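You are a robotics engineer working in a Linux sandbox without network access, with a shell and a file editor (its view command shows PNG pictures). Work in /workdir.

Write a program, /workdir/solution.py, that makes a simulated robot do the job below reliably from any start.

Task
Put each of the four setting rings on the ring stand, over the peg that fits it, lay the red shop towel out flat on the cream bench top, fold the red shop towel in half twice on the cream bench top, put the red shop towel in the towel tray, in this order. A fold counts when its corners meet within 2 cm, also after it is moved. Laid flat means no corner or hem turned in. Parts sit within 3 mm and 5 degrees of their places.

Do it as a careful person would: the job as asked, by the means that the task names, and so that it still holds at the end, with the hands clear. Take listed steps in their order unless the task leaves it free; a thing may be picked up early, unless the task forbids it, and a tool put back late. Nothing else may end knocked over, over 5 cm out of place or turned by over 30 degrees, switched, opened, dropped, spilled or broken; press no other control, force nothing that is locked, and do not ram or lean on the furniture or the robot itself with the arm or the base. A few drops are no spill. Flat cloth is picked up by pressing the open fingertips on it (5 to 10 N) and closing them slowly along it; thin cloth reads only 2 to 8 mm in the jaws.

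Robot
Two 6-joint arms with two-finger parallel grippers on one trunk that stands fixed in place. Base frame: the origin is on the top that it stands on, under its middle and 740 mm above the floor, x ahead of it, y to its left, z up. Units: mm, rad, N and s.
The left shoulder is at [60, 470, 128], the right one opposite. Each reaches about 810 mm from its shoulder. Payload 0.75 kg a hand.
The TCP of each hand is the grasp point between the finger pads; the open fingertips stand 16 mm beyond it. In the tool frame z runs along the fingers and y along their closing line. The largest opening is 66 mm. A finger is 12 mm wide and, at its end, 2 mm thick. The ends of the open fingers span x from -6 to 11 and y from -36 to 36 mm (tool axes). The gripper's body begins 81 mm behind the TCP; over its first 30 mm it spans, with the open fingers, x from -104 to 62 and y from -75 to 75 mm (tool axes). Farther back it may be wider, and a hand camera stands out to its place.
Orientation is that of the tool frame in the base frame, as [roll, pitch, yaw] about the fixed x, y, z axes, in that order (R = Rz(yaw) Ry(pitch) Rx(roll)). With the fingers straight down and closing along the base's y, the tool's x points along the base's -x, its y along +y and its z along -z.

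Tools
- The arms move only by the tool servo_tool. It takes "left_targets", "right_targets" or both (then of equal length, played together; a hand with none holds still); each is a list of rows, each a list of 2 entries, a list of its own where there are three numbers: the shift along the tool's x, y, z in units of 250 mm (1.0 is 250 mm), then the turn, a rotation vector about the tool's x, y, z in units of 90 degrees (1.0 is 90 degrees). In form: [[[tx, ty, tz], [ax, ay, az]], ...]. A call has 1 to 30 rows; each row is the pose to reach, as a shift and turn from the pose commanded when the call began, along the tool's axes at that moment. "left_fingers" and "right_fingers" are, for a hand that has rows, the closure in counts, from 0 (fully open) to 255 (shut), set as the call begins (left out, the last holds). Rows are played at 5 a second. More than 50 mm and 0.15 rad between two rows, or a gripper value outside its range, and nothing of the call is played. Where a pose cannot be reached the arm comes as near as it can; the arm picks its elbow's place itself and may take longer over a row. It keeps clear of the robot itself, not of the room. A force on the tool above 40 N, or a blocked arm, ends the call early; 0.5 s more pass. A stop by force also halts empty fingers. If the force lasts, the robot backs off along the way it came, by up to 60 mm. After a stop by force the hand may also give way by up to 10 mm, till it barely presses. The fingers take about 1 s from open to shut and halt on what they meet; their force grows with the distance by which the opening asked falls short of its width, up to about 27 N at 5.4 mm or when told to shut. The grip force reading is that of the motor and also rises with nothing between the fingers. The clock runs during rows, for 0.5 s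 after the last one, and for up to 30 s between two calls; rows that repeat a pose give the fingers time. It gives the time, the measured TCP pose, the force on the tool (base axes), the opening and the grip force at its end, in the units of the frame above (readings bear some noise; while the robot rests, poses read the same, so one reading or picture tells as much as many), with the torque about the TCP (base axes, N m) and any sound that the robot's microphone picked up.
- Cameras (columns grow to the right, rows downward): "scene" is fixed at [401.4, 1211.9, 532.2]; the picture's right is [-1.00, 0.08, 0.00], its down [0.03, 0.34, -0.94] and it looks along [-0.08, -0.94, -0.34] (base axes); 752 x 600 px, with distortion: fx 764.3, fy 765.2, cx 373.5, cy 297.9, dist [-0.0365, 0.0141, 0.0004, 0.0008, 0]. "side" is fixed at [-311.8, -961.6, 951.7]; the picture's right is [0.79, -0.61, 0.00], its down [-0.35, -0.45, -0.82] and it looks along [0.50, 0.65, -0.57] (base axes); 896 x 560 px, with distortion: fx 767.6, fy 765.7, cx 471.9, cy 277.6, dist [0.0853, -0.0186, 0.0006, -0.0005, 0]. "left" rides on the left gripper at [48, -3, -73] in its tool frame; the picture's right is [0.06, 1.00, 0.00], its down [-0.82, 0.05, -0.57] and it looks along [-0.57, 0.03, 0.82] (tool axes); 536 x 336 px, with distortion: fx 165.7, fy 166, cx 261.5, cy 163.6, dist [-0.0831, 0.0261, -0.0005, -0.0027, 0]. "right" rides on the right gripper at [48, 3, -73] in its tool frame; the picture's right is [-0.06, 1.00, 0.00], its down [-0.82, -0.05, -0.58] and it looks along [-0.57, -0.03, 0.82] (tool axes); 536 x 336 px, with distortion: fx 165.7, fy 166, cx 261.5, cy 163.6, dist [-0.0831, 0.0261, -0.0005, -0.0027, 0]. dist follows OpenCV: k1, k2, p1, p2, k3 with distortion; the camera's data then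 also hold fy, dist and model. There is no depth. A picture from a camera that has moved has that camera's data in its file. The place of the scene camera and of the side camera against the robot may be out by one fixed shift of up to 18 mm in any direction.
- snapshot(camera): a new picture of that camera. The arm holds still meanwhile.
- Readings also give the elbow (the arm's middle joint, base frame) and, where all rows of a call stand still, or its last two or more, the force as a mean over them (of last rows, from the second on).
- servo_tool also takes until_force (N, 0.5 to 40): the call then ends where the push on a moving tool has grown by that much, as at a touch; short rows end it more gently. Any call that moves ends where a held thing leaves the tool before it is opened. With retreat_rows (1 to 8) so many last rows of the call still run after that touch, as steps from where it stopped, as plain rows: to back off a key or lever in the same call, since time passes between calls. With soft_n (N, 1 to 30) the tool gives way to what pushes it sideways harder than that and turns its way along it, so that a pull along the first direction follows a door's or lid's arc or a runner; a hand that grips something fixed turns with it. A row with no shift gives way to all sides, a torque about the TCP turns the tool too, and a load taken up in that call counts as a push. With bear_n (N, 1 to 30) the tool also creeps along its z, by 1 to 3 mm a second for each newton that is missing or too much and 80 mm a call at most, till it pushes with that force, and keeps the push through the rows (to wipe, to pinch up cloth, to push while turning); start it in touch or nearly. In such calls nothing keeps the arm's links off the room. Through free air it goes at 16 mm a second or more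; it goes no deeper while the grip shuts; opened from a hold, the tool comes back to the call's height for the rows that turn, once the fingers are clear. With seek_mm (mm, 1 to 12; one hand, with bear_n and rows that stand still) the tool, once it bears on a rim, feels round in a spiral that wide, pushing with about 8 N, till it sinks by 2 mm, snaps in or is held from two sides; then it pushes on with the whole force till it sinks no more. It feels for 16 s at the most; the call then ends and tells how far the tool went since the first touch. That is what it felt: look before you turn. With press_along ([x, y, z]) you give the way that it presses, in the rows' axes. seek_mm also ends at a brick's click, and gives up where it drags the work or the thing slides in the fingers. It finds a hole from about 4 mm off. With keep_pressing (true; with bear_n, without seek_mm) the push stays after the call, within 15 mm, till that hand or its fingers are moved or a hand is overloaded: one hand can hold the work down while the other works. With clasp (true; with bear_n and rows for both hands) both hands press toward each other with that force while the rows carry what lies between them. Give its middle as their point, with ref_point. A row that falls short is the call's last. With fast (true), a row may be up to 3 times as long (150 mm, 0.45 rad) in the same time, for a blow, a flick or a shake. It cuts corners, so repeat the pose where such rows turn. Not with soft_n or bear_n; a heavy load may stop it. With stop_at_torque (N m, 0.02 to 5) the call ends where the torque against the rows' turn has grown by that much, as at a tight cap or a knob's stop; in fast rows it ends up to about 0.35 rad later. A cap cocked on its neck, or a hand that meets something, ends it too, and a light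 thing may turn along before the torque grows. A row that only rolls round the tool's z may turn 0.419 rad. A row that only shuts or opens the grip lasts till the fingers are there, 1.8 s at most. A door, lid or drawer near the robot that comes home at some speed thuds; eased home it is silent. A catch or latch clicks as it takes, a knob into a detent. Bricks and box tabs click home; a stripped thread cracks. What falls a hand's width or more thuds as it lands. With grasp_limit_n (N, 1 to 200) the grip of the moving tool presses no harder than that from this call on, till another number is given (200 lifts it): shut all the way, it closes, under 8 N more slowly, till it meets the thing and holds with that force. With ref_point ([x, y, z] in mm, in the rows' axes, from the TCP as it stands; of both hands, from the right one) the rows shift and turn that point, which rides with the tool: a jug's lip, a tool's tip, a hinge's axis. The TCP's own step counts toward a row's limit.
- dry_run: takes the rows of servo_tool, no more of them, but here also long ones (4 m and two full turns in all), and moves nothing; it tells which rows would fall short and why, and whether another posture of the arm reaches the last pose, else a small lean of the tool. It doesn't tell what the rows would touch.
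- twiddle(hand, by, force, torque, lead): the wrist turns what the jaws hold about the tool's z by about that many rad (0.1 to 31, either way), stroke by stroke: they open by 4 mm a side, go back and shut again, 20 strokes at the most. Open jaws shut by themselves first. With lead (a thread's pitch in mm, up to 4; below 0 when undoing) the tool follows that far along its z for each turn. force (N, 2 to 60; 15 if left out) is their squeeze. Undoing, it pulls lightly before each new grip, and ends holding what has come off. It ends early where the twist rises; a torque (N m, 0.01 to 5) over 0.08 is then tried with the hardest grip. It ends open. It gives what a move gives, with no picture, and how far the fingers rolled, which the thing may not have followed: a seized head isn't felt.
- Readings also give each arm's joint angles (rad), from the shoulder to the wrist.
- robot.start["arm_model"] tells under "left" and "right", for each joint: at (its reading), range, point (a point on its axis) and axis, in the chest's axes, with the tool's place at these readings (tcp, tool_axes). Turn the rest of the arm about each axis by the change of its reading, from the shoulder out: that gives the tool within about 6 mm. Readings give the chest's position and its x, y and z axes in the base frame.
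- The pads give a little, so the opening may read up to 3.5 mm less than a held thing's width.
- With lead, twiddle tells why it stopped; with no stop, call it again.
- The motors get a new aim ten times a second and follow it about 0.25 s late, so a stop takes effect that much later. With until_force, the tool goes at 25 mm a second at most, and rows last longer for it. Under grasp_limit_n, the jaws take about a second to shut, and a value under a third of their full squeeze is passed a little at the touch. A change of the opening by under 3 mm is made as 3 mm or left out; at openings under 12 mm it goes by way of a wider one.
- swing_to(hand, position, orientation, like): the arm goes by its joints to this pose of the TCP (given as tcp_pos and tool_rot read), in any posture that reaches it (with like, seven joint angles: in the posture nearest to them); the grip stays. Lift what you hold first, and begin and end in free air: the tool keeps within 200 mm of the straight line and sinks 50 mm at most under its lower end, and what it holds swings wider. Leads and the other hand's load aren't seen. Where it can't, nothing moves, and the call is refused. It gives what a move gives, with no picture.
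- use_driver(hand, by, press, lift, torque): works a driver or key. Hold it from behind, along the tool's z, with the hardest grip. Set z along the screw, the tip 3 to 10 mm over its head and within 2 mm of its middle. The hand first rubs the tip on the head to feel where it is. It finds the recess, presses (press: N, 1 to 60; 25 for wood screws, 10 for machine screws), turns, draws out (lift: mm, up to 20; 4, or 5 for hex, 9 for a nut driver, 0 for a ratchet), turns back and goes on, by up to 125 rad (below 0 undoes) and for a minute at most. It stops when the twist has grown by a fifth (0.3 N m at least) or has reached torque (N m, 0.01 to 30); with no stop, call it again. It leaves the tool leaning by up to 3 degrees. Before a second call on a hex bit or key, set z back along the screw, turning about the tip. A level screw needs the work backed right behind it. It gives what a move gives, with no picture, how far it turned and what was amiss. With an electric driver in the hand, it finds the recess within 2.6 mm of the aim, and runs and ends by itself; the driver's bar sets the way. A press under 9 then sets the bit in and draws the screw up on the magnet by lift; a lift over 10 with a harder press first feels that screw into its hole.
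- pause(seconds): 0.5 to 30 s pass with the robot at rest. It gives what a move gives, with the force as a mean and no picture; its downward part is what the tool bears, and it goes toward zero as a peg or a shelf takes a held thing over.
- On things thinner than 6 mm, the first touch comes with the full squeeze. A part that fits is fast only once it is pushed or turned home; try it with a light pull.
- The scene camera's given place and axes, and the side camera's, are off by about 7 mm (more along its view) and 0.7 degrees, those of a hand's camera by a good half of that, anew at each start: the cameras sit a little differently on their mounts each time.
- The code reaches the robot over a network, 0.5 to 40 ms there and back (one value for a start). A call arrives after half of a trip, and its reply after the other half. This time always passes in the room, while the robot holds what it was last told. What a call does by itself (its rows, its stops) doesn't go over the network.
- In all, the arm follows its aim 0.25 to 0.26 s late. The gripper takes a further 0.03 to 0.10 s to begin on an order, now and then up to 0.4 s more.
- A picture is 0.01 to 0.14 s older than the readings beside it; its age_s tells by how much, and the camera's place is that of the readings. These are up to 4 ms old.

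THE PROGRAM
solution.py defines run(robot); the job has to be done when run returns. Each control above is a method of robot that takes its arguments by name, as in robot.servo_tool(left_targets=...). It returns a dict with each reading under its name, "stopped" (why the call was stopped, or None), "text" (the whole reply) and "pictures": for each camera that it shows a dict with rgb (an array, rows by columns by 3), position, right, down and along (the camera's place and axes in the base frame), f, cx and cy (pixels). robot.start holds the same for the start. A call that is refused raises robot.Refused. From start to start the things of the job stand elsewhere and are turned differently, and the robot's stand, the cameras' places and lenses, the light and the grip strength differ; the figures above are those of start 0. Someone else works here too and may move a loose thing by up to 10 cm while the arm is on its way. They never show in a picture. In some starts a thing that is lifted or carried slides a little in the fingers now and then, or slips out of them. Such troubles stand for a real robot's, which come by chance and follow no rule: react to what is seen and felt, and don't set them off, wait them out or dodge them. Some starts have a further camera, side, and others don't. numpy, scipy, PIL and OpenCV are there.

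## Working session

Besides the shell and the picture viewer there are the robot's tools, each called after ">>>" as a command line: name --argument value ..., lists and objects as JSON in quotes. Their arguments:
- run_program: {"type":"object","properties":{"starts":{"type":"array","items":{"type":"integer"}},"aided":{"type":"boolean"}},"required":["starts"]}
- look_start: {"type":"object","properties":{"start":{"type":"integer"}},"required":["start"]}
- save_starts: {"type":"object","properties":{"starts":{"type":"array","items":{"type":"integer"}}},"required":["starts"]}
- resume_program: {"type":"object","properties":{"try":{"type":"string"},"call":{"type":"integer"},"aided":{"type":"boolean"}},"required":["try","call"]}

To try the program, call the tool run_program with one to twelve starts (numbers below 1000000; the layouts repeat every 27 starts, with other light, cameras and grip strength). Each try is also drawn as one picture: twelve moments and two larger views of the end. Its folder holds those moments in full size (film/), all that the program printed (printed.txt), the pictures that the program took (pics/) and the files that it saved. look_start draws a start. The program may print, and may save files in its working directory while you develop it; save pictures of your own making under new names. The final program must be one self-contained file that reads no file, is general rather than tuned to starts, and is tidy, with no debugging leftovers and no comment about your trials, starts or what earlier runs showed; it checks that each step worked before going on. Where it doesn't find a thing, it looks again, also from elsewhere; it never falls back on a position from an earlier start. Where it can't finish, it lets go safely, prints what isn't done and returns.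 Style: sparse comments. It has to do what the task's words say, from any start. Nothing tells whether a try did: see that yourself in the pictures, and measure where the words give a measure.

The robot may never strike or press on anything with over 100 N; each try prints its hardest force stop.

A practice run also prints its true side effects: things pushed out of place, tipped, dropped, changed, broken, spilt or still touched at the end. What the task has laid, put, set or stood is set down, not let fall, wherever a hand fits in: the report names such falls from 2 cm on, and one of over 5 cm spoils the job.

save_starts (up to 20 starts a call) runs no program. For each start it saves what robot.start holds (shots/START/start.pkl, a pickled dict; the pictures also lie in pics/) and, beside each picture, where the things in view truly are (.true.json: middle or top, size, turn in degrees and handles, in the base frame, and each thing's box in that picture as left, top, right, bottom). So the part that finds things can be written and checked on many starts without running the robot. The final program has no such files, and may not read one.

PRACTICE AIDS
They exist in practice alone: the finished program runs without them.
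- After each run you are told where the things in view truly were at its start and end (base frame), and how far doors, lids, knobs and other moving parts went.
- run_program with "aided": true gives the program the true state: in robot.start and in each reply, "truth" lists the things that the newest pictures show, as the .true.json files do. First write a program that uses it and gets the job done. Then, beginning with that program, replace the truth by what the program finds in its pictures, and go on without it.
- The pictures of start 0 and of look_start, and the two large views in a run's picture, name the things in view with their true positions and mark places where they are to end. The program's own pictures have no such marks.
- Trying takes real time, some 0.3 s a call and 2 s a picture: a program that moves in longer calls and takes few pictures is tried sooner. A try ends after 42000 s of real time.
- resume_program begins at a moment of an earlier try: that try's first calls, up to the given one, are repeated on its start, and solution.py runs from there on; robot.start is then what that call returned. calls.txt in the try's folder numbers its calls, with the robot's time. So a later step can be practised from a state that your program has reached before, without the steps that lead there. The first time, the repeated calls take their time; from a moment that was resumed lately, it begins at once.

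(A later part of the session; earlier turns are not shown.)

```bash
cd /workdir && cat src/f_towel.py
```

```text
# ---------------------------------------------------------------- the towel

AHEAD, LEFT = np.eye(2)
SIGN = {"left": 1.0, "right": -1.0}
OTHER = {"left": "right", "right": "left"}
FACING = {h: -SIGN[h] * np.pi / 2 for h in HANDS}
EAR = 48.0
NEAR, FAR = 110.0, 520.0
ROUNDS = 7


class Towel:
    """Spreads the towel by its corners, then folds it by lifting each fold line and laying it down."""

    def __init__(self, rig, world, place):
        self.rig, self.world, self.arms = rig, world, rig.arms
        self.place = place
        self.held = set()

    # ---- looking

    def look(self, centre, hands=HANDS, back=215.0, height=225.0, z=2.0, within=np.inf):
        """The outline from beside and above; again from elsewhere if the fingers hide some of it."""
        views, x = [], centre[0]
        for _ in range(3):
            goals = {}
            for h in hands:
                point = np.array([np.clip(x, 150, 480), np.clip(centre[1] + SIGN[h] * back, -600, 600)])
                heading = FACING[h] if SIGN[h] * point[1] < 330 else self.arms[h].outward(centre)
                goals[h] = reaching(self.arms[h], at(point, height), attitude(heading, -0.45))
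            self.rig.travel(goals, floor=CLEAR, widths={h: OPEN for h in hands})
            views += [self.rig.look(h) for h in hands]
            shape = Shape(views, self.world, z)
            hidden = shape.hidden[shape.hidden[:, 0] < within, 0]
            if len(hidden) < 3:
                break
            x += 0.6 * (hidden[np.abs(hidden - x).argmax()] - x)
        return shape

    def search(self):
        self.park(HANDS)
        try:
            return Shape(survey(self.rig), self.world, 10.0)
        except Lost:
            return Shape(survey(self.rig, rise=-40), self.world, 10.0)

    def find(self, centre):
        """Look where the towel should be, or else everywhere."""
        try:
            shape = self.look(centre)
            return shape if len(shape.hidden) < 40 else self.search()
        except Lost:
            return self.search()

    def park(self, hands):
        self.rig.travel({h: self.arms[h].rest for h in hands}, floor=CLEAR, rest=0)

    # ---- taking hold and letting go

    def room(self, T, width):
        return self.world.gap(carry(T, hand_points(width)), ["towel"]).min()

    def can_pinch(self, hand, T, width, other=None):
        return (self.arms[hand].reaches(T, 588) and self.room(T, width) > 7
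                and (other is None or hand_gap(T, other) > 15))

    def single_pinch(self, hand, point, heading, width, turns=(0.0,)):
        """The most upright pose at that point with both fingertips level, and its cost."""
        arm, other = self.arms[hand], self.arms[OTHER[hand]].true if self.held else None
        options = [(2 * abs(lean) + abs(turn) + 0.15 * abs(wrap(heading + turn + flip - arm.outward(point))),
                    heading + turn + flip, lean)
                   for turn in turns for flip in (0, np.pi) for lean in (0, 0.12, -0.12, 0.25, -0.25, 0.4, 0.55, 0.7)]
        for cost, turned, lean in sorted(options):
            T = tip_pose(at(point, 0), attitude(turned, lean))
            if self.can_pinch(hand, T, width, other):
                return cost, T
        return np.inf, None

    def pair_pinch(self, a, b, width, along=False):
        """Poses for both hands at two points, closing across the line between them or along it."""
        options = []
        for points in ({"left": a, "right": b}, {"left": b, "right": a}):
            line = unit(points["right"] - points["left"])
            if line[1] > 0.45:
                continue
            choices = {}
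            for h in HANDS:
                heading = bearing(across(line) if along else SIGN[h] * line)
                poses = [(abs(lean) + 0.2 * flip / np.pi, tip_pose(at(points[h], 0), attitude(heading + flip, lean)))
                         for flip in (0, np.pi) for lean in (0, 0.1, -0.1, 0.2, -0.2, 0.3, -0.3, 0.4, 0.5, 0.6)]
                choices[h] = [(cost + 0.01 * max(self.arms[h].stretch(T) - 570, 0), T)
                              for cost, T in poses if self.can_pinch(h, T, width)]
            options += [(c + d + max(c, d), A, B) for c, A in choices["left"] for d, B in choices["right"]]
        for _, A, B in sorted(options, key=lambda option: option[0]):
            if hand_gap(A, B) > 18:
                return {"left": A, "right": B}
        return None

    def aside(self, hand, T):
        """The same attitude, higher and on that arm's own side."""
        return self.rig.raised(self.arms[hand], shifted(T, at(SIGN[hand] * 90 * LEFT, 0)), 110)

    def bear(self, widths, force, rows):
        down = unit(np.sum([-self.arms[h].true[2, :3] for h in widths], 0))
        self.rig.grip(widths, rows=rows, bear_n=force, press_along=down.tolist())

    def gather(self, poses, width, force, high=3.0, least=1.0):
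        """Press the open fingertips on the cloth and shut them along it."""
        rig, opening = self.rig, {h: width for h in poses}
        above = {h: rig.raised(self.arms[h], T, T[2, 3] + high + 40) for h, T in poses.items()}
        if len(poses) == 2:
            rig.travel({h: self.aside(h, T) for h, T in poses.items()}, floor=110, widths=opening, rest=0)
            rig.move({h: [rig.raised(self.arms[h], T, 75), T] for h, T in above.items()}, rest=0)
        else:
            rig.travel(above, floor=CLEAR, widths=opening, rest=0)
        for h, T in poses.items():
            rig.creep(h, [shifted(T, (high + z) * UP) for z in (24, 13, 6, 1)])
        self.held |= set(poses)
        self.bear(opening, force, 8)
        dbg_pinch('pressed', rig, poses)  #DBG
        self.bear({h: 0 for h in poses}, force, 6)
        dbg_pinch('shut', rig, poses)  #DBG
        if min(self.arms[h].width for h in poses) < least:
            self.bear(opening, force, 4)
            self.withdraw(poses)
            raise Missed("the fingers didn't catch the towel")
        for h in poses:
            rig.get_in_step(h, shifted(poses[h], 14 * UP))

    def withdraw(self, hands):
        self.held -= set(hands)
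        rig, goals = self.rig, {}
        for h in hands:
            T = self.arms[h].true
            clear = shifted(T, 45 * unit(UP - T[:3, 2]))
            goals[h] = [rig.raised(self.arms[h], T, clear[2, 3]) if not self.arms[h].reaches(clear) else clear]
        rig.move(goals, step=10, rest=0)
        if len(goals) == 2:
            rig.move({h: self.aside(h, g[0]) for h, g in goals.items()}, rest=0)

    def release(self, hands, width=24.0):
        self.rig.grip({h: width for h in hands}, rows=4)
        self.withdraw(hands)

    def lowest(self, hand, xy, R):
        """How far down the fingertips can go there."""
        return next((z for z in (14.0, 35.0) if self.room(reaching(self.arms[hand], at(xy, z), R), 40) > 12), 58.0)

    def let_go(self):
        """After trouble: lower what is still held and open both hands."""
        hands, goals = sorted(self.held), {}
        for h in hands:
            arm, point = self.arms[h], tip_of(self.arms[h].true)
            R = attitude(bearing(-arm.true[:2, 0]))
            goals[h] = reaching(arm, at(point, min(point[2], self.lowest(h, point, R))), R)
        for step in (lambda: self.rig.move(goals, step=20), lambda: self.release(hands, 40)) if hands else ():
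            try:
                step()
            except Trouble as trouble:
                dbg('TROUBLE in let_go', trouble)  #DBG
                self.rig.pause()
        self.held = set()

    def sweep(self, origins, attitudes, direction, path, step=20.0):
        """Carry the hands in step through distances along a direction and heights."""
        path = list(path)
        self.rig.move({h: [reaching(self.arms[h], at(p + s * direction, z), attitudes[h]) for s, z in path]
                       for h, p in origins.items()}, step=step)

    def abreast(self, x, apart):
        return {h: np.array([x, self.place[1] + SIGN[h] * apart / 2]) for h in HANDS}

    def lift_route(self, hand, point, height, turn=0.0, R=None):
        """Up and over to a point, turning by that much about the vertical and ending in attitude R."""
        arm = self.arms[hand]
        start, unturned = tip_of(arm.true), arm.true if R is None else pose(0, rot_z(-turn) @ R)
        return [reaching(arm, at(start[:2] + t * (point - start[:2]), max(start[2], share * height)),
                         rot_z(t * turn) @ blend(arm.true, unturned, t)[:3, :3])
                for t, share in ((0.02, 0.25), (0.15, 0.55), (0.3, 0.75), (0.45, 0.87), (0.6, 0.94), (0.8, 0.98), (1, 1))]

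    def hoist(self, starts, ends, turn, height):
        """Lift toward the starts, turning the hands as nearly by `turn` as the way on to the ends allows."""
        choices = {h: [] for h in starts}
        for h, off, lean in itertools.product(starts, np.arange(-21, 22) * 0.3, (0.0, 0.3, 0.55)):
            arm = self.arms[h]
            if abs(turn + off) > 4.8:
                continue
            R = attitude(bearing(-arm.true[:2, 0]) + turn + off, lean, FACING[h])
            route = self.lift_route(h, starts[h], height, turn + off, R)
            route += [reaching(arm, at(starts[h] + t * (ends[h] - starts[h]), z), R) for t, z in ((0.5, height / 2), (1, 58))]
            if arm.can_follow([arm.true] + route[1:]) and min(self.room(T, 10) for T in route[1:]) > 8:
                twist = abs(off) if len(starts) == 2 else abs(wrap(off)) + 0.05 * abs(turn + off)
                choices[h].append((twist + lean, R, route))
        for choice in sorted(itertools.product(*choices.values()), key=lambda c: sum(hand[0] for hand in c))[:400]:
            costs, attitudes, routes = zip(*choice)
            if len(routes) == 1 or min(map(hand_gap, *routes)) > 12:
                dbg('  hoist', turn, np.array(costs))  #DBG
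                self.rig.move({h: route[:-2] for h, route in zip(starts, routes)}, step=25)
                return dict(zip(starts, attitudes))
        raise Trouble("no room to lift the towel")

    def between(self):
        return tip_of(self.arms["left"].true) - tip_of(self.arms["right"].true)

    def hoist_abreast(self, start, end, height):
        """Lift with both hands, the line between them along y; gives their attitudes and their distance."""
        apart, turn = norm(self.between()), wrap(np.pi / 2 - bearing(self.between()))
        return self.hoist(self.abreast(start, apart), self.abreast(end, apart), turn, height), apart

    def stretch(self):
        """Draw the hands apart until the towel is taut between them."""
        for _ in range(8):
            before = norm(self.between())
            if before > 300:
                break
            self.rig.move({h: shifted(arm.true, at(12 * SIGN[h] * LEFT, 0)) for h, arm in self.arms.items()}, step=6)
            dbg('  stretch', '-', before, norm(self.between()), [a.force for a in self.arms.values()])  #DBG
            if norm(self.between()) - before < 14:
                break
        return norm(self.between()) - 6

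    def smooth_off(self, hands):
        """Let go by opening on the bench, which flattens the pinch."""
        low = [h for h in hands if tip_of(self.arms[h].true)[2] < 25]
        for h in low:
            self.bear({h: 0}, 5, 5)
            self.bear({h: 46}, 5, 5)
        self.release(hands, 46)

    # ---- spreading

    def tip_grips(self, hand, shape, tip, attempt, toward=None):
        """Ways to pinch the hem beside a tip; after two misses, with one finger on the bench."""
        for turn, (extra, ear) in itertools.product((1, -1), enumerate((EAR, 70, 100))):
            width = 44 + 10 * (attempt % 2)
            depth, spot, out = shape.beside(tip, turn, ear + width / 2 - 22, width)
            if attempt < 2:
                cost, T = self.single_pinch(hand, spot, bearing(out), width, (0.0, 0.25, -0.25))
            else:
                cost, T = self.single_pinch(hand, spot + 6 * out, bearing(across(out)), width, (0.0, 0.4, -0.4))
            cost += 1.5 * extra + 0.2 * max(9 - depth, 0) + (0 if toward is None else 0.015 * norm(spot - toward))
            if T is not None:
                yield cost, hand, T, width, out

    def take(self, grips):
        """Pinch in the best of these ways; gives the hand and the way out of the cloth there."""
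        grips = list(grips)
        if not grips:
            raise Trouble("the towel is out of reach")
        _, hand, T, width, out = min(grips, key=lambda grip: grip[0])
        if not self.held:
            self.park([OTHER[hand]])
        self.gather({hand: T}, width, 8, high=6)
        return hand, out

    def take_outermost(self, shape, attempt):
        tips = [shape.extreme(direction) for direction in compass(12)]
        return self.take((cost - 0.04 * norm(tip - shape.centre), *grip)
                         for tip in tips for h in HANDS for cost, *grip in self.tip_grips(h, shape, tip, attempt))

    def lay_out(self, attitudes, ends, path):
        low = max(self.lowest(h, ends[h], attitudes[h]) for h in ends)
        self.sweep(ends, attitudes, AHEAD, path + [(-20, max(low, 40)), (0, low)], 25)

    def trail(self, hand, out):
        """Let the towel hang from one hand and draw it out along the bench, so that a corner comes last."""
        start, end = [{hand: self.abreast(x, 90.0)[hand]} for x in (NEAR, FAR)]
        attitudes = self.hoist(start, end, -bearing(out), 430)
        dbg_snap('hang1')  #DBG
        self.lay_out(attitudes, end, [(-330, 360), (-220, 215), (-100, 105)])

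    def unfurl(self, shape, attempt):
        """Hang the towel by two opposite corners and lay it down again, its hems trailing."""
        holder, out = self.take_outermost(shape, attempt)
        self.trail(holder, out)
        free = OTHER[holder]
        for attempt in range(4):
            shape = self.look(self.place + [60, 0], [free], 190, within=FAR - 130)
            try:
                self.take(self.tip_grips(free, shape, shape.extreme(-AHEAD), attempt, self.arms[holder].true[:2, 3]))
                break
            except Missed:
                if attempt == 3:
                    raise
        attitudes, _ = self.hoist_abreast(NEAR, 470.0, 320)
        apart = self.stretch()
        dbg_snap('hang2')  #DBG
        self.lay_out(attitudes, self.abreast(470.0, apart), [(-340, 295), (-230, 205), (-110, 110)])
        self.release(HANDS, 40)

    def hem_grips(self, shape, leading, width):
        """Poses at both ends of what looks most like a hem, and its way out."""
        def merit(hem):
            return min(hem.length, SIDE) - 3 * hem.bow - 70 * max(hem.out @ leading, 0) + 25 * abs(hem.out[0])

        for hem in sorted(shape.straights(), key=merit, reverse=True):
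            ear = min(EAR, (hem.length - 174) / 2)
            poses = self.pair_pinch(hem.point(ear, 14), hem.point(hem.length - ear, 14), width, along=True)
            dbg('  hem', hem.start, 'length', hem.length, 'bow', hem.bow, 'out', hem.out, merit(hem), poses is not None)  #DBG
            if poses is not None:
                return poses, hem.out
        return None, None

    def lay_by_hem(self, poses, out, width):
        """Lift the towel by one hem and draw it out with that hem first; gives the way it went."""
        self.gather(poses, width, 8)
        direction = AHEAD * np.sign(across(out) @ self.between()[:2])
        start, end = (90.0, 445.0) if direction[0] > 0 else (475.0, 125.0)
        attitudes, apart = self.hoist_abreast(start, end, 330)
        dbg_snap('hang3')  #DBG
        self.sweep(self.abreast(end, apart), attitudes, direction, [(-325, 285), (-180, 150), (-35, 28), (0, 10)])
        self.smooth_off(HANDS)
        return direction

    def spread(self, shape):
        """Gives the towel's outline once it lies flat."""
        leading, centre, misses, stalls, best = np.zeros(2), shape.centre, 0, 0, 0.0
        for attempt in range(ROUNDS):
            dbg('spread', attempt, 'area', shape.area, 'misfit', shape.misfit(AHEAD, SIDE, SIDE))  #DBG
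            if shape.misfit(AHEAD, SIDE, SIDE) < 12 and abs(shape.side(AHEAD).out[1]) < 0.35:
                return shape
            stalls, best = (0, shape.area) if shape.area > min(best + 0.04, 0.8) else (stalls + 1, best)
            width = 44 + 6 * min(misses, 2)
            poses, out = self.hem_grips(shape, leading, width) if shape.area > 0.4 and stalls < 2 else (None, None)
            try:
                if poses is not None:
                    leading = self.lay_by_hem(poses, out, width)
                    centre = self.place + [25 * leading[0], 0]
                else:
                    self.unfurl(shape, misses)
                    leading, centre, best = AHEAD, self.place + [100, 0], 0.0
                misses = 0
            except Trouble as trouble:
                dbg('TROUBLE', trouble)  #DBG
                misses += isinstance(trouble, Missed)
                stalls -= isinstance(trouble, Missed) and misses < 3
                centre = np.mean([self.arms[h].true[:2, 3] for h in self.held], 0) if self.held else shape.centre
                self.let_go()
            dbg_keep(self, 'spread')  #DBG
            shape = self.find(centre)
        raise Trouble("the towel doesn't lie flat")

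    # ---- folding

    def pinch_fold(self, shape, spots, width, force, high, least):
        """Take both ends of a fold line, looking anew after a miss."""
        for attempt in range(4):
            poses = self.pair_pinch(*spots(shape), width + 4 * attempt)
            if poses is None:
                raise Trouble("the fold line is out of reach")
            try:
                self.gather(poses, width + 4 * attempt, force + attempt, high, least)
                return poses
            except Missed:
                shape = self.look(shape.centre)
        raise Trouble("can't pinch the fold line")

    def first_fold(self, shape):
        self.pinch_fold(shape, lambda s: (s.side(LEFT).middle(14), s.side(-LEFT).middle(14)), 44, 8, 3, 1.0)
        attitudes, apart = self.hoist_abreast(115.0, 365.0, 170)
        self.sweep(self.abreast(115.0, apart), attitudes, AHEAD, drape(150, 250, 12))
        self.release(HANDS)
        return self.look(np.array([310.0, self.place[1]]))

    def second_fold(self, shape):
        poses = self.pinch_fold(shape, lambda s: (s.side(-AHEAD).middle(14), s.side(AHEAD).middle(17)), 50, 10, 4, 3.0)
        attitudes = {h: T[:3, :3] for h, T in poses.items()}
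        line = unit(tip_of(poses["left"]) - tip_of(poses["right"]))[:2]
        direction = -across(line) * np.sign(line[0])
        starts = {h: tip_of(T)[:2] - 105 * direction for h, T in poses.items()}
        self.rig.move({h: self.lift_route(h, starts[h], 170) for h in HANDS}, step=25)
        self.sweep(starts, attitudes, direction, drape(147, 225, 14))
        self.release(HANDS)
        return self.look(shape.centre + 65 * direction, back=195, height=170, z=5)

    def stow(self, shape):
        """Take the folded towel by its last crease and lay it in the tray."""
        world = self.world
        hand = min(HANDS, key=lambda h: self.arms[h].span(world.tray))
        crease = shape.side(-LEFT)
        T = self.single_pinch(hand, crease.middle(7), bearing(crease.along), 42)[1]
        if T is None:
            raise Trouble("the folded towel is out of reach")
        # tilted so that the outer finger runs on the bench
        tilt = rot(0.12 * at(crease.along, 0)) @ T[:3, :3]
        self.park([OTHER[hand]])
        self.gather({hand: tip_pose(tip_of(T), tilt)}, 42, 7, high=5, least=3.0)
        direction = max(way(world.tray[2] + np.arange(4) * np.pi / 2), key=lambda d: d @ crease.out)
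        R = rot_z(bearing(direction) - bearing(crease.out)) @ attitude(bearing(-T[:2, 0]))
        start = world.tray[:2] - 104 * direction
        self.sweep({hand: tip_of(T)[:2]}, {hand: R}, -crease.out, [(20, 70), (70, 130), (90, 195)], 18)
        self.sweep({hand: start}, {hand: R}, direction, [(0, 195), (0, 160)], 18)
        self.sweep({hand: start}, {hand: R}, direction, [(s, z + 4) for s, z in drape(143, 180, 16)], 16)
        self.release([hand])
        return self.look(world.tray[:2], [hand], back=-110, height=170, z=9)
```

```bash
cd /workdir && cat src/c_scene.py src/d_rings.py
```

```text
# ---------------------------------------------------------------- the things on the bench

RINGS = ("tiny", "small", "middle", "large")
OUTER = np.array([16.0, 19.0, 23.0, 27.0])
BORE = np.array([4.0, 7.0, 10.0, 14.0])
PEG_AT = np.array([-92.0, -40.0, 18.0, 84.0])
RING_HIGH, BASE_HIGH, PEG_HIGH, TRAY_HIGH, HEAP_HIGH = 16.0, 20.0, 42.0, 30.0, 85.0
STAND_HALF = np.array([120.0, 34.0])
TRAY_HALF = np.array([117.5, 117.5])

BRIGHT, STEEL, BROWN, BLUE = np.eye(4)


def traits(tone):
    """How bright, steely, brown and blue each place is; each steps by about 1 at a thing's edge."""
    light, red, blue = np.moveaxis(tone, -1, 0)
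    steel = np.clip(6 * (blue - red), -0.3, 1.2) * np.clip((0.45 - blue) / 0.15, 0, 1)
    return np.stack([1.2 * light, steel, 1.6 * (red - blue), 0.8 * (blue - red)], -1)


def is_red(tone):
    return tone[..., 1] + tone[..., 2] - np.maximum(tone[..., 2] - 0.15, 0) * 2 > 0.36


def top_view(views, grid, z):
    """The tones at height z, each place from the views that show it best."""
    points = grid.points(z)
    total, weights = 0.0, 1e-12
    for view in views:
        tone = view.sample(view.unhidden(), points, np.nan)
        weight = np.isfinite(tone[..., :1]) / np.maximum(view.grain(points), 0.3)[..., None] ** 6
        total, weights = total + np.nan_to_num(tone) * weight, weights + weight
    return (total / weights).astype(np.float32), weights[..., 0] > 1e-6


def fit_outline(views, outline, place, spread, reaches, hide=None, slack=0.2):
    """Snap a modelled outline to the edges in the pictures; gives the place and how well it agrees."""
    place, spread = np.array(place, float), np.array(spread, float)
    tones = [traits(view.unhidden(0.6)) for view in views]
    for view, tone in zip(views, tones):
        if hide is not None:
            tone[view.cover(hide)] = np.nan
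    agree, seen = 0, 1
    for reach in reaches:
        rows, seen = [], 1
        for view, tone in zip(views, tones):
            points, normals, weights = outline(view.eye, place)
            grain = view.grain(points)
            t = np.linspace(-1, 1, 41) * (reach + 1.5 * grain[:, None])
            profile = view.sample(tone, points[:, None] + at(normals, 0)[:, None] * t[..., None], np.nan)
            profile = np.einsum("ntc,nc->nt", profile, weights)
            k = int(np.clip(1.3 * np.median(grain / (t[:, 1] - t[:, 0])), 1, 10))
            fall = np.nan_to_num(profile[:, :-2 * k] - profile[:, 2 * k:])
            ridge = np.maximum(fall - 0.75 * fall.max(1, keepdims=True), 0) + 1e-9
            offset = np.sum(ridge * t[:, k:-k], 1) / ridge.sum(1)
            visible = np.isfinite(profile[:, 20]) & (grain < 4)
            sight, slopes = points - view.eye, []
            for nudge in np.diag(spread):
                d = (outline(view.eye, place + 1e-4 * nudge)[0] - points) / 1e-4
                slopes.append(np.sum(normals * (d - sight * d[:, 2:] / sight[:, 2:])[:, :2], 1))
            rows.append(np.column_stack(slopes + [offset, 0.3 + 0.35 * grain])[visible & (fall.max(1) > 0.18)])
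            seen += visible.sum()
        rows = np.vstack(rows)
        if len(rows) < 8:
            return place, 0, 0.0
        slopes, offset, noise = rows[:, :-2], rows[:, -2], rows[:, -1]
        step = np.zeros(len(place))
        for scale in (reach, reach / 2, reach / 4, reach / 4):
            weight = 1 / noise / np.hypot(1, (offset - slopes @ step) / max(scale, 0.7))
            A = slopes * weight[:, None]
            step = np.linalg.solve(A.T @ A + np.eye(len(place)), A.T @ (offset * weight))
        place = place + step * spread
        agree = np.sum(np.abs(offset - slopes @ step) < 1.6 * noise + slack)
    return place, agree, agree / seen


def box_outline(eye, place, half, high, weights):
    points, normals = [], []
    for normal in np.round(compass(4)):
        reach = np.abs(across(normal)) @ half - 6
        edge = carry(frame(place), at(normal * half + np.outer(np.arange(-reach, reach, 9), across(normal)), 0))
        normal = frame(place)[:2, :2] @ normal
        points.append(at(edge, 0.0 if (eye - edge[0])[:2] @ normal > 0 else high))
        normals.append(np.tile(normal, (len(edge), 1)))
    points = np.vstack(points)
    return points, np.vstack(normals), np.tile(weights, (len(points), 1))


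def tray_outline(eye, place):
    return box_outline(eye, place, TRAY_HALF, TRAY_HIGH, BLUE)


def pegs_of(stand):
    return stand[:2] + np.outer(PEG_AT, way(stand[2]))


def stand_outline(eye, place, seated=()):
    parts = [box_outline(eye, place, STAND_HALF - 0.7, BASE_HIGH, BROWN - BRIGHT / 4)]
    normals = compass(24)
    for i, centre in enumerate(pegs_of(place)):
        radius, high = (OUTER[i], BASE_HIGH + RING_HIGH) if i in seated else (BORE[i], PEG_HIGH - 2)
        weights = BROWN if i in seated else (BROWN - BRIGHT) / 2
        facing = (eye[:2] - centre) @ normals.T > radius
        points = at(centre + radius * normals, np.where(facing, BASE_HIGH, high))
        parts.append((points, -normals, np.tile(weights, (len(points), 1))))
    return [np.vstack(p) for p in zip(*parts)]


def fit_ring(view, i, centre, reaches=(3, 1.5, 1.5)):
    """Refine the middle of a ring's top face; also gives the share of its edges that is there."""
    normals = compass(36)
    edges = at(np.vstack([(OUTER[i] - 0.3) * normals, (BORE[i] - 0.3) * normals]), 0)

    def outline(eye, place):
        return at(place, centre[2]) + edges, np.vstack([normals, -normals]), np.repeat([STEEL, BRIGHT], len(normals), 0)

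    place, agree, share = fit_outline([view], outline, centre[:2], (5, 5), reaches)
    return at(place, centre[2]), share * (agree > 15)


def fit_held_ring(view, i, centre):
    """The top face's middle of a ring between the fingers, whatever lies behind it, and how distinct it is."""
    light = view.tones(0.8)[..., 0]
    slope = np.dstack([cv2.Sobel(light, cv2.CV_32F, 1, 0), cv2.Sobel(light, cv2.CV_32F, 0, 1)]) / 8
    shifts = np.stack(np.meshgrid(*[np.arange(-15, 15.1, 0.3)] * 2), -1).reshape(-1, 1, 2)
    score = 0.0
    for radius, signed in ((OUTER[i] - 0.3, False), (BORE[i] - 0.2, True)):
        pixels = view.project(centre + at(radius * compass(40), 0))
        normals = unit(across(np.roll(pixels, -1, 0) - np.roll(pixels, 1, 0)))
        normals *= np.sign(np.sum(normals * (pixels - pixels.mean(0))))
        rise = np.sum(cv2.remap(slope, (pixels + shifts).astype(np.float32), None, cv2.INTER_LINEAR) * normals, -1)
        score = score + np.sqrt(np.maximum(rise, 0) if signed else np.abs(rise)).mean(1)
    sight = unit(view.rays(view.project(centre) + shifts[score.argmax(), 0]))
    return view.eye + sight * norm(centre - view.eye), score.max() / np.median(score)


def ring_likeness(tone, cell):
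    """For each size, how much each place of a top view looks like that ring."""
    steel = np.clip(traits(tone) @ STEEL, 0, 1) * (tone[..., 0] > -1.2)
    light = np.clip(tone[..., 0], -1.3, 0.1)
    span = np.arange(-int(34 / cell), int(34 / cell) + 1) * cell
    r = np.hypot(*np.meshgrid(span, span))

    def mean(image, inner, outer):
        kernel = np.clip(np.minimum(r - inner, outer - r) / cell + 0.5, 0, 1)
        return cv2.filter2D(image.astype(np.float32), -1, kernel / kernel.sum())

    scores = []
    for outer, bore in zip(OUTER, BORE):
        face = mean(steel, outer - 4, outer - 0.5) - mean(steel, outer + 1, outer + 4.5)
        hole = mean(light, bore + 0.5, bore + 3.5) - mean(light, bore - 3.5, bore - 0.5)
        scores.append(np.sqrt(np.maximum(face, 0) * np.clip(hole / 0.5, 0, 1)) * mean(steel, bore + 2, outer - 2))
    return np.array(scores)


def spot_rings(views, grid, allowed, z=RING_HIGH):
    """Places that look like rings, each with its likeness to the four sizes."""
    tone, seen = top_view(views, grid, z)
    scores = ring_likeness(tone, grid.cell) * (allowed & seen)
    found = []
    for _ in range(6):
        i, j = np.unravel_index(scores.max(0).argmax(), grid.shape)
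        if scores[:, i, j].max() < 0.2:
            break
        near = norm(grid.xy - grid.xy[i, j])
        found.append((at(grid.xy[i, j], z), scores[:, near < 5].max(1)))
        scores[:, near < 28] = 0
    return found


def rectangle_of(grid, mask):
    """Middle, direction of the long side and the two lengths of a blob."""
    (x, y), (a, b), turn = cv2.minAreaRect(grid.xy[mask])
    return np.array([x, y, np.radians(turn) + (0 if a > b else np.pi / 2)]), max(a, b), min(a, b)


def box_gap(points, place, half, high):
    local = np.abs(carry(invert(frame(place)), points)[..., :2]) - half
    return solid_gap(np.concatenate([local, points[..., 2:] - high], -1))


def post_gap(points, centre, radius, high):
    return solid_gap(np.stack([norm(points[..., :2] - centre[:2]) - radius, points[..., 2] - high], -1))


def solid_gap(d):
    return norm(np.maximum(d, 0)) + np.minimum(d.max(-1), 0)


def hand_points(width):
    """Points on the outside of a hand, in its tool frame."""
    points = [(x, side * (width / 2 + y), TIP - s)
              for s in (0, 5, 11, 18, 27, 40, 60, 80) for side in (1, -1)
              for x in (-6 - 0.15 * s, 0, 6 + 0.3 * s) for y in (0, min(2 + 0.42 * s, 34))]
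    points += itertools.product((-35, 35), (-75, -38, 0, 38, 75), (-81, -111))
    points += [(x, y, z) for x, z in ((-70, -85), (-104, -85), (-125, -115), (-100, -140)) for y in (-25, 25)]
    points += [(x, y, z) for x, z in ((52, -70), (62, -81), (64, -110)) for y in (-15, 15)]
    points += itertools.product((-40, 40), (-40, 40), (-150, -200))
    return np.array(points, float)


class World:
    """Where things were last seen."""

    def __init__(self, arms):
        self.bases = [arm.shoulder[:2] for arm in arms.values()]
        self.low = self.high = self.tray = self.stand = self.heap = None
        self.rings, self.seated = {}, set()

    def on_bench(self, xy, margin=0.0):
        xy = np.asarray(xy)[..., :2]
        return np.all((xy > self.low + margin) & (xy < self.high - margin), -1)

    def robot_gap(self, points):
        gaps = [post_gap(points, np.zeros(2), 58, 170), post_gap(points, np.zeros(2), 28, 2000)]
        for base in self.bases:
            gaps += [post_gap(points, base, 135, 25), post_gap(points, base, 95, 200)]
        return np.min(gaps, 0)

    def gap(self, points, skip=()):
        """Distance of points from all that stands on or behind the bench."""
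        gaps = [self.robot_gap(points), self.high[0] + 15 - points[..., 0]]
        if "tray" not in skip:
            gaps.append(box_gap(points, self.tray, TRAY_HALF, TRAY_HIGH))
        if "stand" not in skip:
            gaps.append(box_gap(points, self.stand, STAND_HALF, BASE_HIGH))
        for i, peg in enumerate(pegs_of(self.stand)):
            if ("peg", i) not in skip:
                gaps.append(post_gap(points, peg, BORE[i], PEG_HIGH))
            if i in self.seated and ("peg", i) not in skip:
                gaps.append(post_gap(points, peg, OUTER[i], BASE_HIGH + RING_HIGH))
        gaps += [post_gap(points, p, OUTER[i], p[2]) for i, p in self.rings.items() if ("ring", i) not in skip]
        if self.heap is not None and "towel" not in skip:
            gaps += [post_gap(points, p, 14, p[2]) for p in self.heap]
        return np.min(gaps, 0)

    def read(self, views):
        """Find everything in pictures of the whole bench; gives the names of what is missing."""
        grid = Grid((-60, -760), (800, 760), 2.0)
        tone, seen = top_view(views, grid, 0.0)
        bare = seen & (norm(tone[..., 1:]) < 0.06) & (tone[..., 0] > -0.7)
        bare = largest(grow(grow(bare, 4), -9))
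        rows, columns = np.flatnonzero(bare.sum(1) > 200), np.flatnonzero(bare.sum(0) > 80)
        if len(rows) < 200 or len(columns) < 400:
            return ["bench"]
        self.low = grid.place([0, columns[0] - 5])
        self.high = grid.place([rows[-1] + 5, columns[-1] + 5])
        grid = Grid(self.low, self.high, 1.5)
        free = self.robot_gap(grid.points(5.0)) > 0
        tone, _ = top_view(views, grid, BASE_HIGH)
        missing = [name for name, found in (("tray", self.find_tray(views, grid, tone)),
                                            ("stand", self.find_stand(views, grid, tone))) if not found]
        if "stand" not in missing:
            free &= box_gap(grid.points(5.0), self.stand, STAND_HALF, BASE_HIGH) > 0
        self.find_heap(grid, tone)
        self.name_rings(spot_rings(views, grid, free))
        return missing + [RINGS[i] + " ring" for i in range(4) if i not in self.rings and i not in self.seated]

    def around(self, centre, half, cell):
        return Grid(np.maximum(centre[:2] - half, self.low), np.minimum(centre[:2] + half, self.high), cell)

    def read_rings(self, view, centre):
        """Note the rings near a place; gives the sizes seen."""
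        grid, sizes = self.around(centre, 170, 1.0), set()
        free = (self.robot_gap(grid.points(5.0)) > 0) & (view.grain(grid.points()) < 3)
        for top, _ in spot_rings([view], grid, free):
            fits = [fit_ring(view, i, top) for i in range(4)]
            i = int(np.argmax([share for _, share in fits]))
            dbg('ring at', top, [round(share, 2) for _, share in fits])  #DBG
            if fits[i][1] > 0.6 and i not in sizes | self.seated:
                self.rings[i] = fits[i][0]
                sizes.add(i)
        return sizes

    def find_tray(self, views, grid, tone):
        blue = largest(grow(grow(traits(tone) @ BLUE > 0.5, -1), 4))
        if blue.sum() * grid.cell ** 2 < 15000:
            return False
        rough = rectangle_of(grid, blue)[0]
        place, agree, _ = fit_outline(views, tray_outline, rough, (5, 5, 0.1), (25, 12, 5, 3))
        if agree > 35:
            self.tray = place
        return agree > 35

    def find_stand(self, views, grid, tone):
        brown = largest(grow(grow((tone[..., 1] > 0.17) & (tone[..., 2] < -0.08), 2), -4))
        if brown.sum() * grid.cell ** 2 < 3000:
            return False
        rough = rectangle_of(grid, brown)[0]
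        fits = [self.fit_stand(views, rough + [*(shift * way(rough[2])), turn], (14, 7, 3, 2))
                for turn in (0, np.pi) for shift in (0, -25, 25)]
        place, agree, share = max(fits, key=lambda fit: fit[1])
        if share > 0.4:
            self.stand = place
        return share > 0.4

    def fit_stand(self, views, place, reaches, hide=None):
        near = sorted(views, key=lambda view: norm(view.eye - at(place, 0)))[:6]
        return fit_outline(near, lambda eye, p: stand_outline(eye, p, self.seated), place, (5, 5, 0.1), reaches, hide, 0.9)

    def find_heap(self, grid, tone):
        """The towel as a set of posts, higher toward its middle."""
        red = largest(grow(is_red(tone), -2))
        self.heap = None
        if red.sum() * grid.cell ** 2 > 4000:
            depth = cv2.distanceTransform(red.astype(np.uint8), cv2.DIST_L2, 5) * grid.cell
            every = np.s_[::int(20 / grid.cell), ::int(20 / grid.cell)]
< truncated lines 308-377 >
...el({arm.name: look_pose(arm, aim, distance)}, floor=CLEAR, widths={arm.name: OPEN})
                if i in world.read_rings(rig.look(arm.name), was):
                    return
        raise Lost("can't find the %s ring" % RINGS[i])

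    def best_grip(self, arm, top, i, lean, on_peg=False, shift=None):
        """The roomiest way to hold a ring at that place with that lean, and its cost."""
        skip = [("ring", i)] + (["stand", ("peg", i)] if on_peg else [])
        hand = hand_points(min(OPEN, 2 * OUTER[i] + (10 if on_peg else 18)))
        best = (np.inf, None)
        for turn in np.radians(np.arange(-120, 121, 10)):
            T = ring_grip(top, arm.outward(top) + turn, lean)
            also = shifted(T, shift) if shift is not None else peg_viewpoint(T, i) if on_peg else T
            if arm.reaches(T, 600) and arm.reaches(also, 598):
                room = self.world.gap(carry(T, hand), skip).min()
                cost = 40 / max(room, 0.1) + 1.5 * abs(turn) + 12 * lean + 0.2 * max(arm.stretch(T) - 578, 0)
                if room > 1.5 and cost < best[0]:
                    best = (cost, T)
        return best

    def free_spot(self, arm, i, lean, other=None):
        """Where one hand can set a ring down, best near its peg, for the other to take it."""
        spots = at(Grid((200, -420), (600, 420), 25.0).xy.reshape(-1, 2), RING_HIGH)
        room = self.world.gap(spots, [("ring", i)])
        cost = 0.1 * norm(spots - (self.seat_of(i) if other else arm.true[:3, 3])) + np.maximum(90 - room, 0)
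        cost += np.maximum(arm.span(spots) - 545 - 170 * np.sin(lean), 0)
        cost += np.maximum((other or arm).span(spots) - 545, 0)
        for spot in spots[np.argsort(cost + 1e3 * (room < OUTER[i] + 25))[:60]]:
            T = self.best_grip(arm, spot, i, lean)[1]
            if T is not None:
                return T
        raise Trouble("no room to set a ring down")

    def plan(self, i):
        """The hand, its lean and, if it can't serve the peg itself, the hand that will."""
        arms, top = list(self.rig.arms.values()), self.world.rings[i]
        picks = np.array([[self.best_grip(a, top, i, lean)[0] for lean in LEANS] for a in arms])
        puts = np.array([[self.best_grip(a, self.seat_of(i), i, lean, True)[0] for lean in LEANS] for a in arms])
        if np.isinf(picks.min()) or np.isinf(puts.min()):
            raise Trouble("the %s ring or its peg is out of reach" % RINGS[i])
        direct = (picks + puts).min() < picks.min() + puts.min() + 12 * LEANS[puts.min(0).argmin()] + 7
        a, k = np.unravel_index((picks + puts if direct else picks).argmin(), picks.shape)
        return arms[a], LEANS[k], None if direct else arms[puts.min(1).argmin()]

    def pick(self, arm, i, lean):
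        rig, world, hand = self.rig, self.world, arm.name
        T = self.best_grip(arm, world.rings[i], i, lean)[1]
        rig.make_room(hand)
        rig.travel({hand: shifted(T, 45 * UP - 20 * T[:3, 2])}, floor=CLEAR, widths={hand: OPEN})
        top, share = fit_ring(rig.look(hand), i, world.rings[i], (7, 3, 1.5))
        dbg('pick', RINGS[i], hand, 'lean', np.degrees(lean), 'share', share, 'shift', top - world.rings[i])  #DBG
        if share < 0.55:
            raise Trouble("the %s ring has moved" % RINGS[i])
        T, world.rings[i] = shifted(T, top - world.rings[i]), top
        rig.move({hand: shifted(T, 30 * UP)}, step=12, widths={hand: 2 * OUTER[i] + 18}, rest=0)
        rig.creep(hand, [shifted(T, z * UP) for z in (17, 6, 0)])
        rig.grip({hand: 0})
        dbg('  width', arm.width, 'D', 2 * OUTER[i], carry(invert(T), arm.true[:3, 3]))  #DBG
        if not -4.5 < arm.width - 2 * OUTER[i] < 2.5:
            rig.grip({hand: 2 * OUTER[i] + 18}, rows=3)
            raise Trouble("missed the %s ring" % RINGS[i])
        self.held = arm, i, lean, carry(invert(arm.true), top) * [1, 0, 1]

    def check_hold(self, view):
        """Where the held ring is, provided that it has stayed put in the fingers."""
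        arm, i, _, inside = self.held
        expected = carry(view.tool, inside)
        top, distinct = fit_held_ring(view, i, expected)
        dbg('  hold', distinct, inside, carry(invert(view.tool), top) - inside, 'w', arm.width)  #DBG
        if distinct < 1.6 or norm(top - expected) > 2.2 or arm.width < 2 * OUTER[i] - 5:
            raise Trouble("the %s ring has slipped" % RINGS[i])
        return top

    def bring(self, goal):
        """Carry the ring level, over bare bench where that can be, and as low as the way allows."""
        arm, i, _, inside = self.held
        here, skip = arm.true, [("ring", i)]
        a, b = here[:2, 3], goal[:2, 3]
        vias = (a + b) / 2 + 40 * Grid((-4, -4), (5, 5), 1.0).xy.reshape(-1, 2)
        t = np.linspace(0, 1, 12)[:, None, None]
        room = self.world.gap(at(np.vstack([a + t * (vias - a), b + t * (vias - b)]), 5.0), skip)
        cost = (norm(vias - a) + norm(vias - b)) * (1 + 5 * np.mean(room < OUTER[i] + 15, 0))
        cost += 0.1 * norm(vias - (a + b) / 2)
        reachable = (arm.span(vias) > 270) & (arm.span(vias) < max(arm.span(a), arm.span(b), 550))
        via = pose(at(vias[np.argmin(cost + 1e4 * ~reachable)], 0), blend(here, goal, 0.5)[:3, :3])
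        points = np.vstack([carry(invert(here), ring_points(carry(here, inside), i)), hand_points(2 * OUTER[i])])
        for z in (40.0, 60.0, 85.0, 105.0, 140.0):
            route = [self.rig.raised(arm, T, z) for T in (here, via, goal)]
            swept = [carry(blend(A, B, s), points) for A, B in zip(route, route[1:]) for s in t.ravel()]
            if self.world.gap(np.vstack(swept), skip).min() > 10:
                break
        self.rig.move({arm.name: route + [goal]}, step=25)

    def let_go(self, clearance):
        arm, i, _, _ = self.held
        self.rig.grip({arm.name: 2 * OUTER[i] + clearance}, rows=3)
        self.held = None
        self.rig.move({arm.name: self.rig.raised(arm, arm.true, arm.true[2, 3] + 30)}, step=8, rest=0)

    def set_down(self, other=None):
        arm, i, lean, inside = self.held
        T = self.free_spot(arm, i, lean, other)
        self.bring(shifted(T, 25 * UP))
        self.rig.move({arm.name: shifted(T, 4 * UP)}, step=8)
        self.rig.press(arm.name, 4)
        dbg('  set down', carry(invert(T), arm.true[:3, 3]))  #DBG
        self.world.rings[i] = at(carry(arm.true, inside), RING_HIGH)
        self.let_go(18)

    def sight_peg(self):
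        """Bring the ring over its peg and measure both; gives the pose that seats it."""
        rig, world = self.rig, self.world
        arm, i, lean, _ = self.held
        T = self.best_grip(arm, self.seat_of(i), i, lean, True)[1]
        if T is None:
            raise Trouble("can't get the %s ring over its peg" % RINGS[i])
        self.bring(peg_viewpoint(T, i))
        view = rig.look(arm.name)
        top = self.check_hold(view)
        place, agree, share = world.fit_stand([view], world.stand, (9, 4, 2, 1.5), ring_points(top, i))
        dbg('  stand', place - world.stand, agree, share)  #DBG
        if share < 0.5 or agree < 15:
            raise Lost("the ring stand has moved")
        world.stand = place
        return pose(self.seat_of(i) - T[:3, :3] @ carry(invert(view.tool), top), T[:3, :3])

    def thread(self):
        rig, (arm, i, _, _) = self.rig, self.held
        T, rim = self.sight_peg(), PEG_HIGH - BASE_HIGH
        for _ in range(3):
            rig.move({arm.name: shifted(T, (rim + 32) * UP)}, step=12, rest=0)
            rig.creep(arm.name, [shifted(T, (rim + z) * UP) for z in (19, 10, 4, -2)])
            if norm(arm.true[:2, 3] - T[:2, 3]) < 1.8:
                break
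        for attempt in range(6):
            rig.press(arm.name, 7.5, 19, wiggle=2.5 if attempt else 1.5, twist=0.15 if attempt else 0.0)
            short = arm.true[2, 3] - T[2, 3]
            dbg('  pressed', attempt, arm.true[:3, 3] - T[:3, 3], arm.force)  #DBG
            if short < 4.5 or attempt > 1 and short > rim - 2.5:
                break
        if short >= 4.5:
            rig.move({arm.name: rig.raised(arm, arm.true, T[2, 3] + rim + 20)}, step=6)
            rig.get_in_step(arm.name)
            raise Trouble("the %s ring doesn't go on its peg" % RINGS[i])
        self.let_go(10)
        self.world.rings.pop(i)
        self.world.seated.add(i)

    def free_hand(self):
        """After trouble: set down what is still held, or note where it fell."""
        if self.held and self.held[0].width > 2 * OUTER[self.held[1]] - 5:
            try:
                self.set_down()
            except Trouble:
                self.rig.pause()
        if self.held:
            arm, i, _, _ = self.held
            self.rig.pause(1.0)
            if arm.width > 2 * OUTER[i] - 5:
                self.rig.press(arm.name, 4)
            self.world.rings[i] = at(arm.true[:3, 3], RING_HIGH)
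            self.let_go(18)

    def check_stand(self):
        """Measure the stand's place and see which pegs carry their rings."""
        rig, world = self.rig, self.world
        arm = min(rig.arms.values(), key=lambda a: a.span(world.stand))
        rig.make_room(arm.name)
        for distance in (130, 190):
            aim = at(world.stand[:2] - 25 * way(arm.outward(world.stand)), BASE_HIGH)
            rig.travel({arm.name: look_pose(arm, aim, distance)}, floor=CLEAR, widths={arm.name: OPEN})
            view = rig.look(arm.name)
            place, _, share = max((world.fit_stand([view], world.stand + [0, 0, turn], (14, 7, 3, 2))
                                   for turn in (0, 0.15, -0.15, 0.3, -0.3)), key=lambda fit: fit[1])
            brown = traits(view.unhidden()) @ BROWN
            faces = [view.sample(brown, at(peg + (OUTER[i] - 3) * compass(24), BASE_HIGH + RING_HIGH), np.nan)
                     for i, peg in enumerate(pegs_of(place))]
            dbg('check stand', place, share, [(np.mean(f > 0.5).round(2), np.mean(f < 0.5).round(2)) for f in faces])  #DBG
            if share > 0.5:
                world.stand = place
                world.seated |= {i for i, face in enumerate(faces) if np.mean(face < 0.5) > 0.85}
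                world.seated -= {i for i, face in enumerate(faces) if np.mean(face > 0.5) > 0.25}
                world.rings = {i: top for i, top in world.rings.items() if i not in world.seated}
                return
        raise Lost("the ring stand has moved")

    def seat_all(self):
        world, order, stale, searches = self.world, [0, 1, 2, 3], False, 0
        for _ in range(24):
            loose = [i for i in order if i not in world.seated]
            try:
                if stale:
                    stale, searches = False, searches + 1
                    if searches > 5:
                        break
                    if look_around(self.rig, world):
                        self.check_stand()
                elif not loose:
                    self.check_stand()
                    if len(world.seated) == 4:
                        return
                else:
                    self.find(loose[0])
                    arm, lean, other = self.plan(loose[0])
                    self.pick(arm, loose[0], lean)
                    self.thread() if other is None else self.set_down(other)
            except Trouble as trouble:
                dbg('TROUBLE', trouble)  #DBG
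                self.free_hand()
                stale = isinstance(trouble, Lost)
                order = [i for i in order if i not in loose[:1]] + loose[:1]
        raise Trouble("not on its peg: " + ", ".join(RINGS[i] + " ring" for i in order if i not in world.seated))

    # ---- making room on the bench

    def drag(self, i, shift):
        """Slide the stand by one of its rings."""
        rig, top, shift = self.rig, self.seat_of(i) + 4 * UP, at(shift, 0)
        cost, T, arm = min(((*self.best_grip(arm, top, i, lean, True, shift), arm)
                            for arm in rig.arms.values() for lean in LEANS), key=lambda grip: grip[0])
        if T is None:
            raise Trouble("can't get hold of the ring stand")
        rig.make_room(arm.name)
        rig.travel({arm.name: rig.raised(arm, T, T[2, 3] + 45)}, floor=CLEAR, widths={arm.name: 2 * OUTER[i] + 14}, rest=0)
        rig.creep(arm.name, [shifted(T, z * UP) for z in (28, 16, 6, 0)])
        first = arm.true[:2, 3]
        try:
            rig.grip({arm.name: 0})
            dbg('drag', RINGS[i], arm.name, shift, 'cost', cost, 'width', arm.width)  #DBG
            if abs(arm.width - 2 * OUTER[i]) < 5:
                rig.move({arm.name: shifted(T, shift)}, step=12, rest=2)
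                dbg('  dragged', arm.true[:3, 3] - T[:3, 3] - shift, arm.force)  #DBG
        finally:
            self.world.stand = self.world.stand + at(arm.true[:2, 3] - first, 0)
            rig.grip({arm.name: 2 * OUTER[i] + 14}, rows=3)
            rig.move({arm.name: rig.raised(arm, arm.true, arm.true[2, 3] + 35)}, step=8, rest=0)

    def way_out(self, area, half):
        """The shortest clear slide that takes the stand off an area."""
        world, shifts = self.world, Grid((-200, -100), (420, 520), 20.0).xy.reshape(-1, 2)
        rim = at(box_outline(np.zeros(3), world.stand, STAND_HALF, 0.0, BLUE)[0][::3], 5.0)
        swept = rim + at(shifts, 0)[:, None, None] * np.linspace(0, 1, 9)[:, None, None]
        room = world.gap(swept, ["stand"] + [("peg", i) for i in range(4)])
        cost = norm(shifts) + 10 * np.maximum(-box_gap(swept[:, -1], area, half, 500).min(1), 0)
        cost += 0.04 * norm(shifts) * np.maximum(20 - room, 0).sum(2).mean(1)
        cost += 2 * np.maximum(np.minimum(room[:, 0].min(), 45) - room[:, -1].min(1), 0)
        span = np.min([arm.span(pegs_of(world.stand)[2] + shifts) for arm in self.rig.arms.values()], 0)
        cost += 1e4 * ~world.on_bench(swept[:, -1], 10).all(1) + 3 * np.maximum(span - max(590, span[norm(shifts).argmin()]), 0)
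        return shifts[cost.argmin()]

    def slide_stand(self, next_slide):
        """Slide the stand and look at it again until `next_slide` is content."""
        for _ in range(6):
            try:
                self.check_stand()
                i, shift = next_slide()
                if norm(shift) < 12:
                    return True
                self.drag(i, shift)
            except Lost:
                look_around(self.rig, self.world)
            except Trouble as trouble:
                dbg('TROUBLE', trouble)  #DBG
                self.rig.pause()
        return False

    def move_aside(self, area, half):
        def next_slide():
            return 2, self.way_out(area, half) * self.way_out(area, half - 20).any()

        self.home = self.world.stand
        if next_slide()[1].any():
            self.slide_stand(next_slide)

    def put_back(self):
        def next_slide():
            off = pegs_of(self.home) - pegs_of(self.world.stand)
            return (2, off[2]) if norm(off[2]) > 12 else (0, off[0] * (norm(off[0]) > 20))

        return self.slide_stand(next_slide)
```

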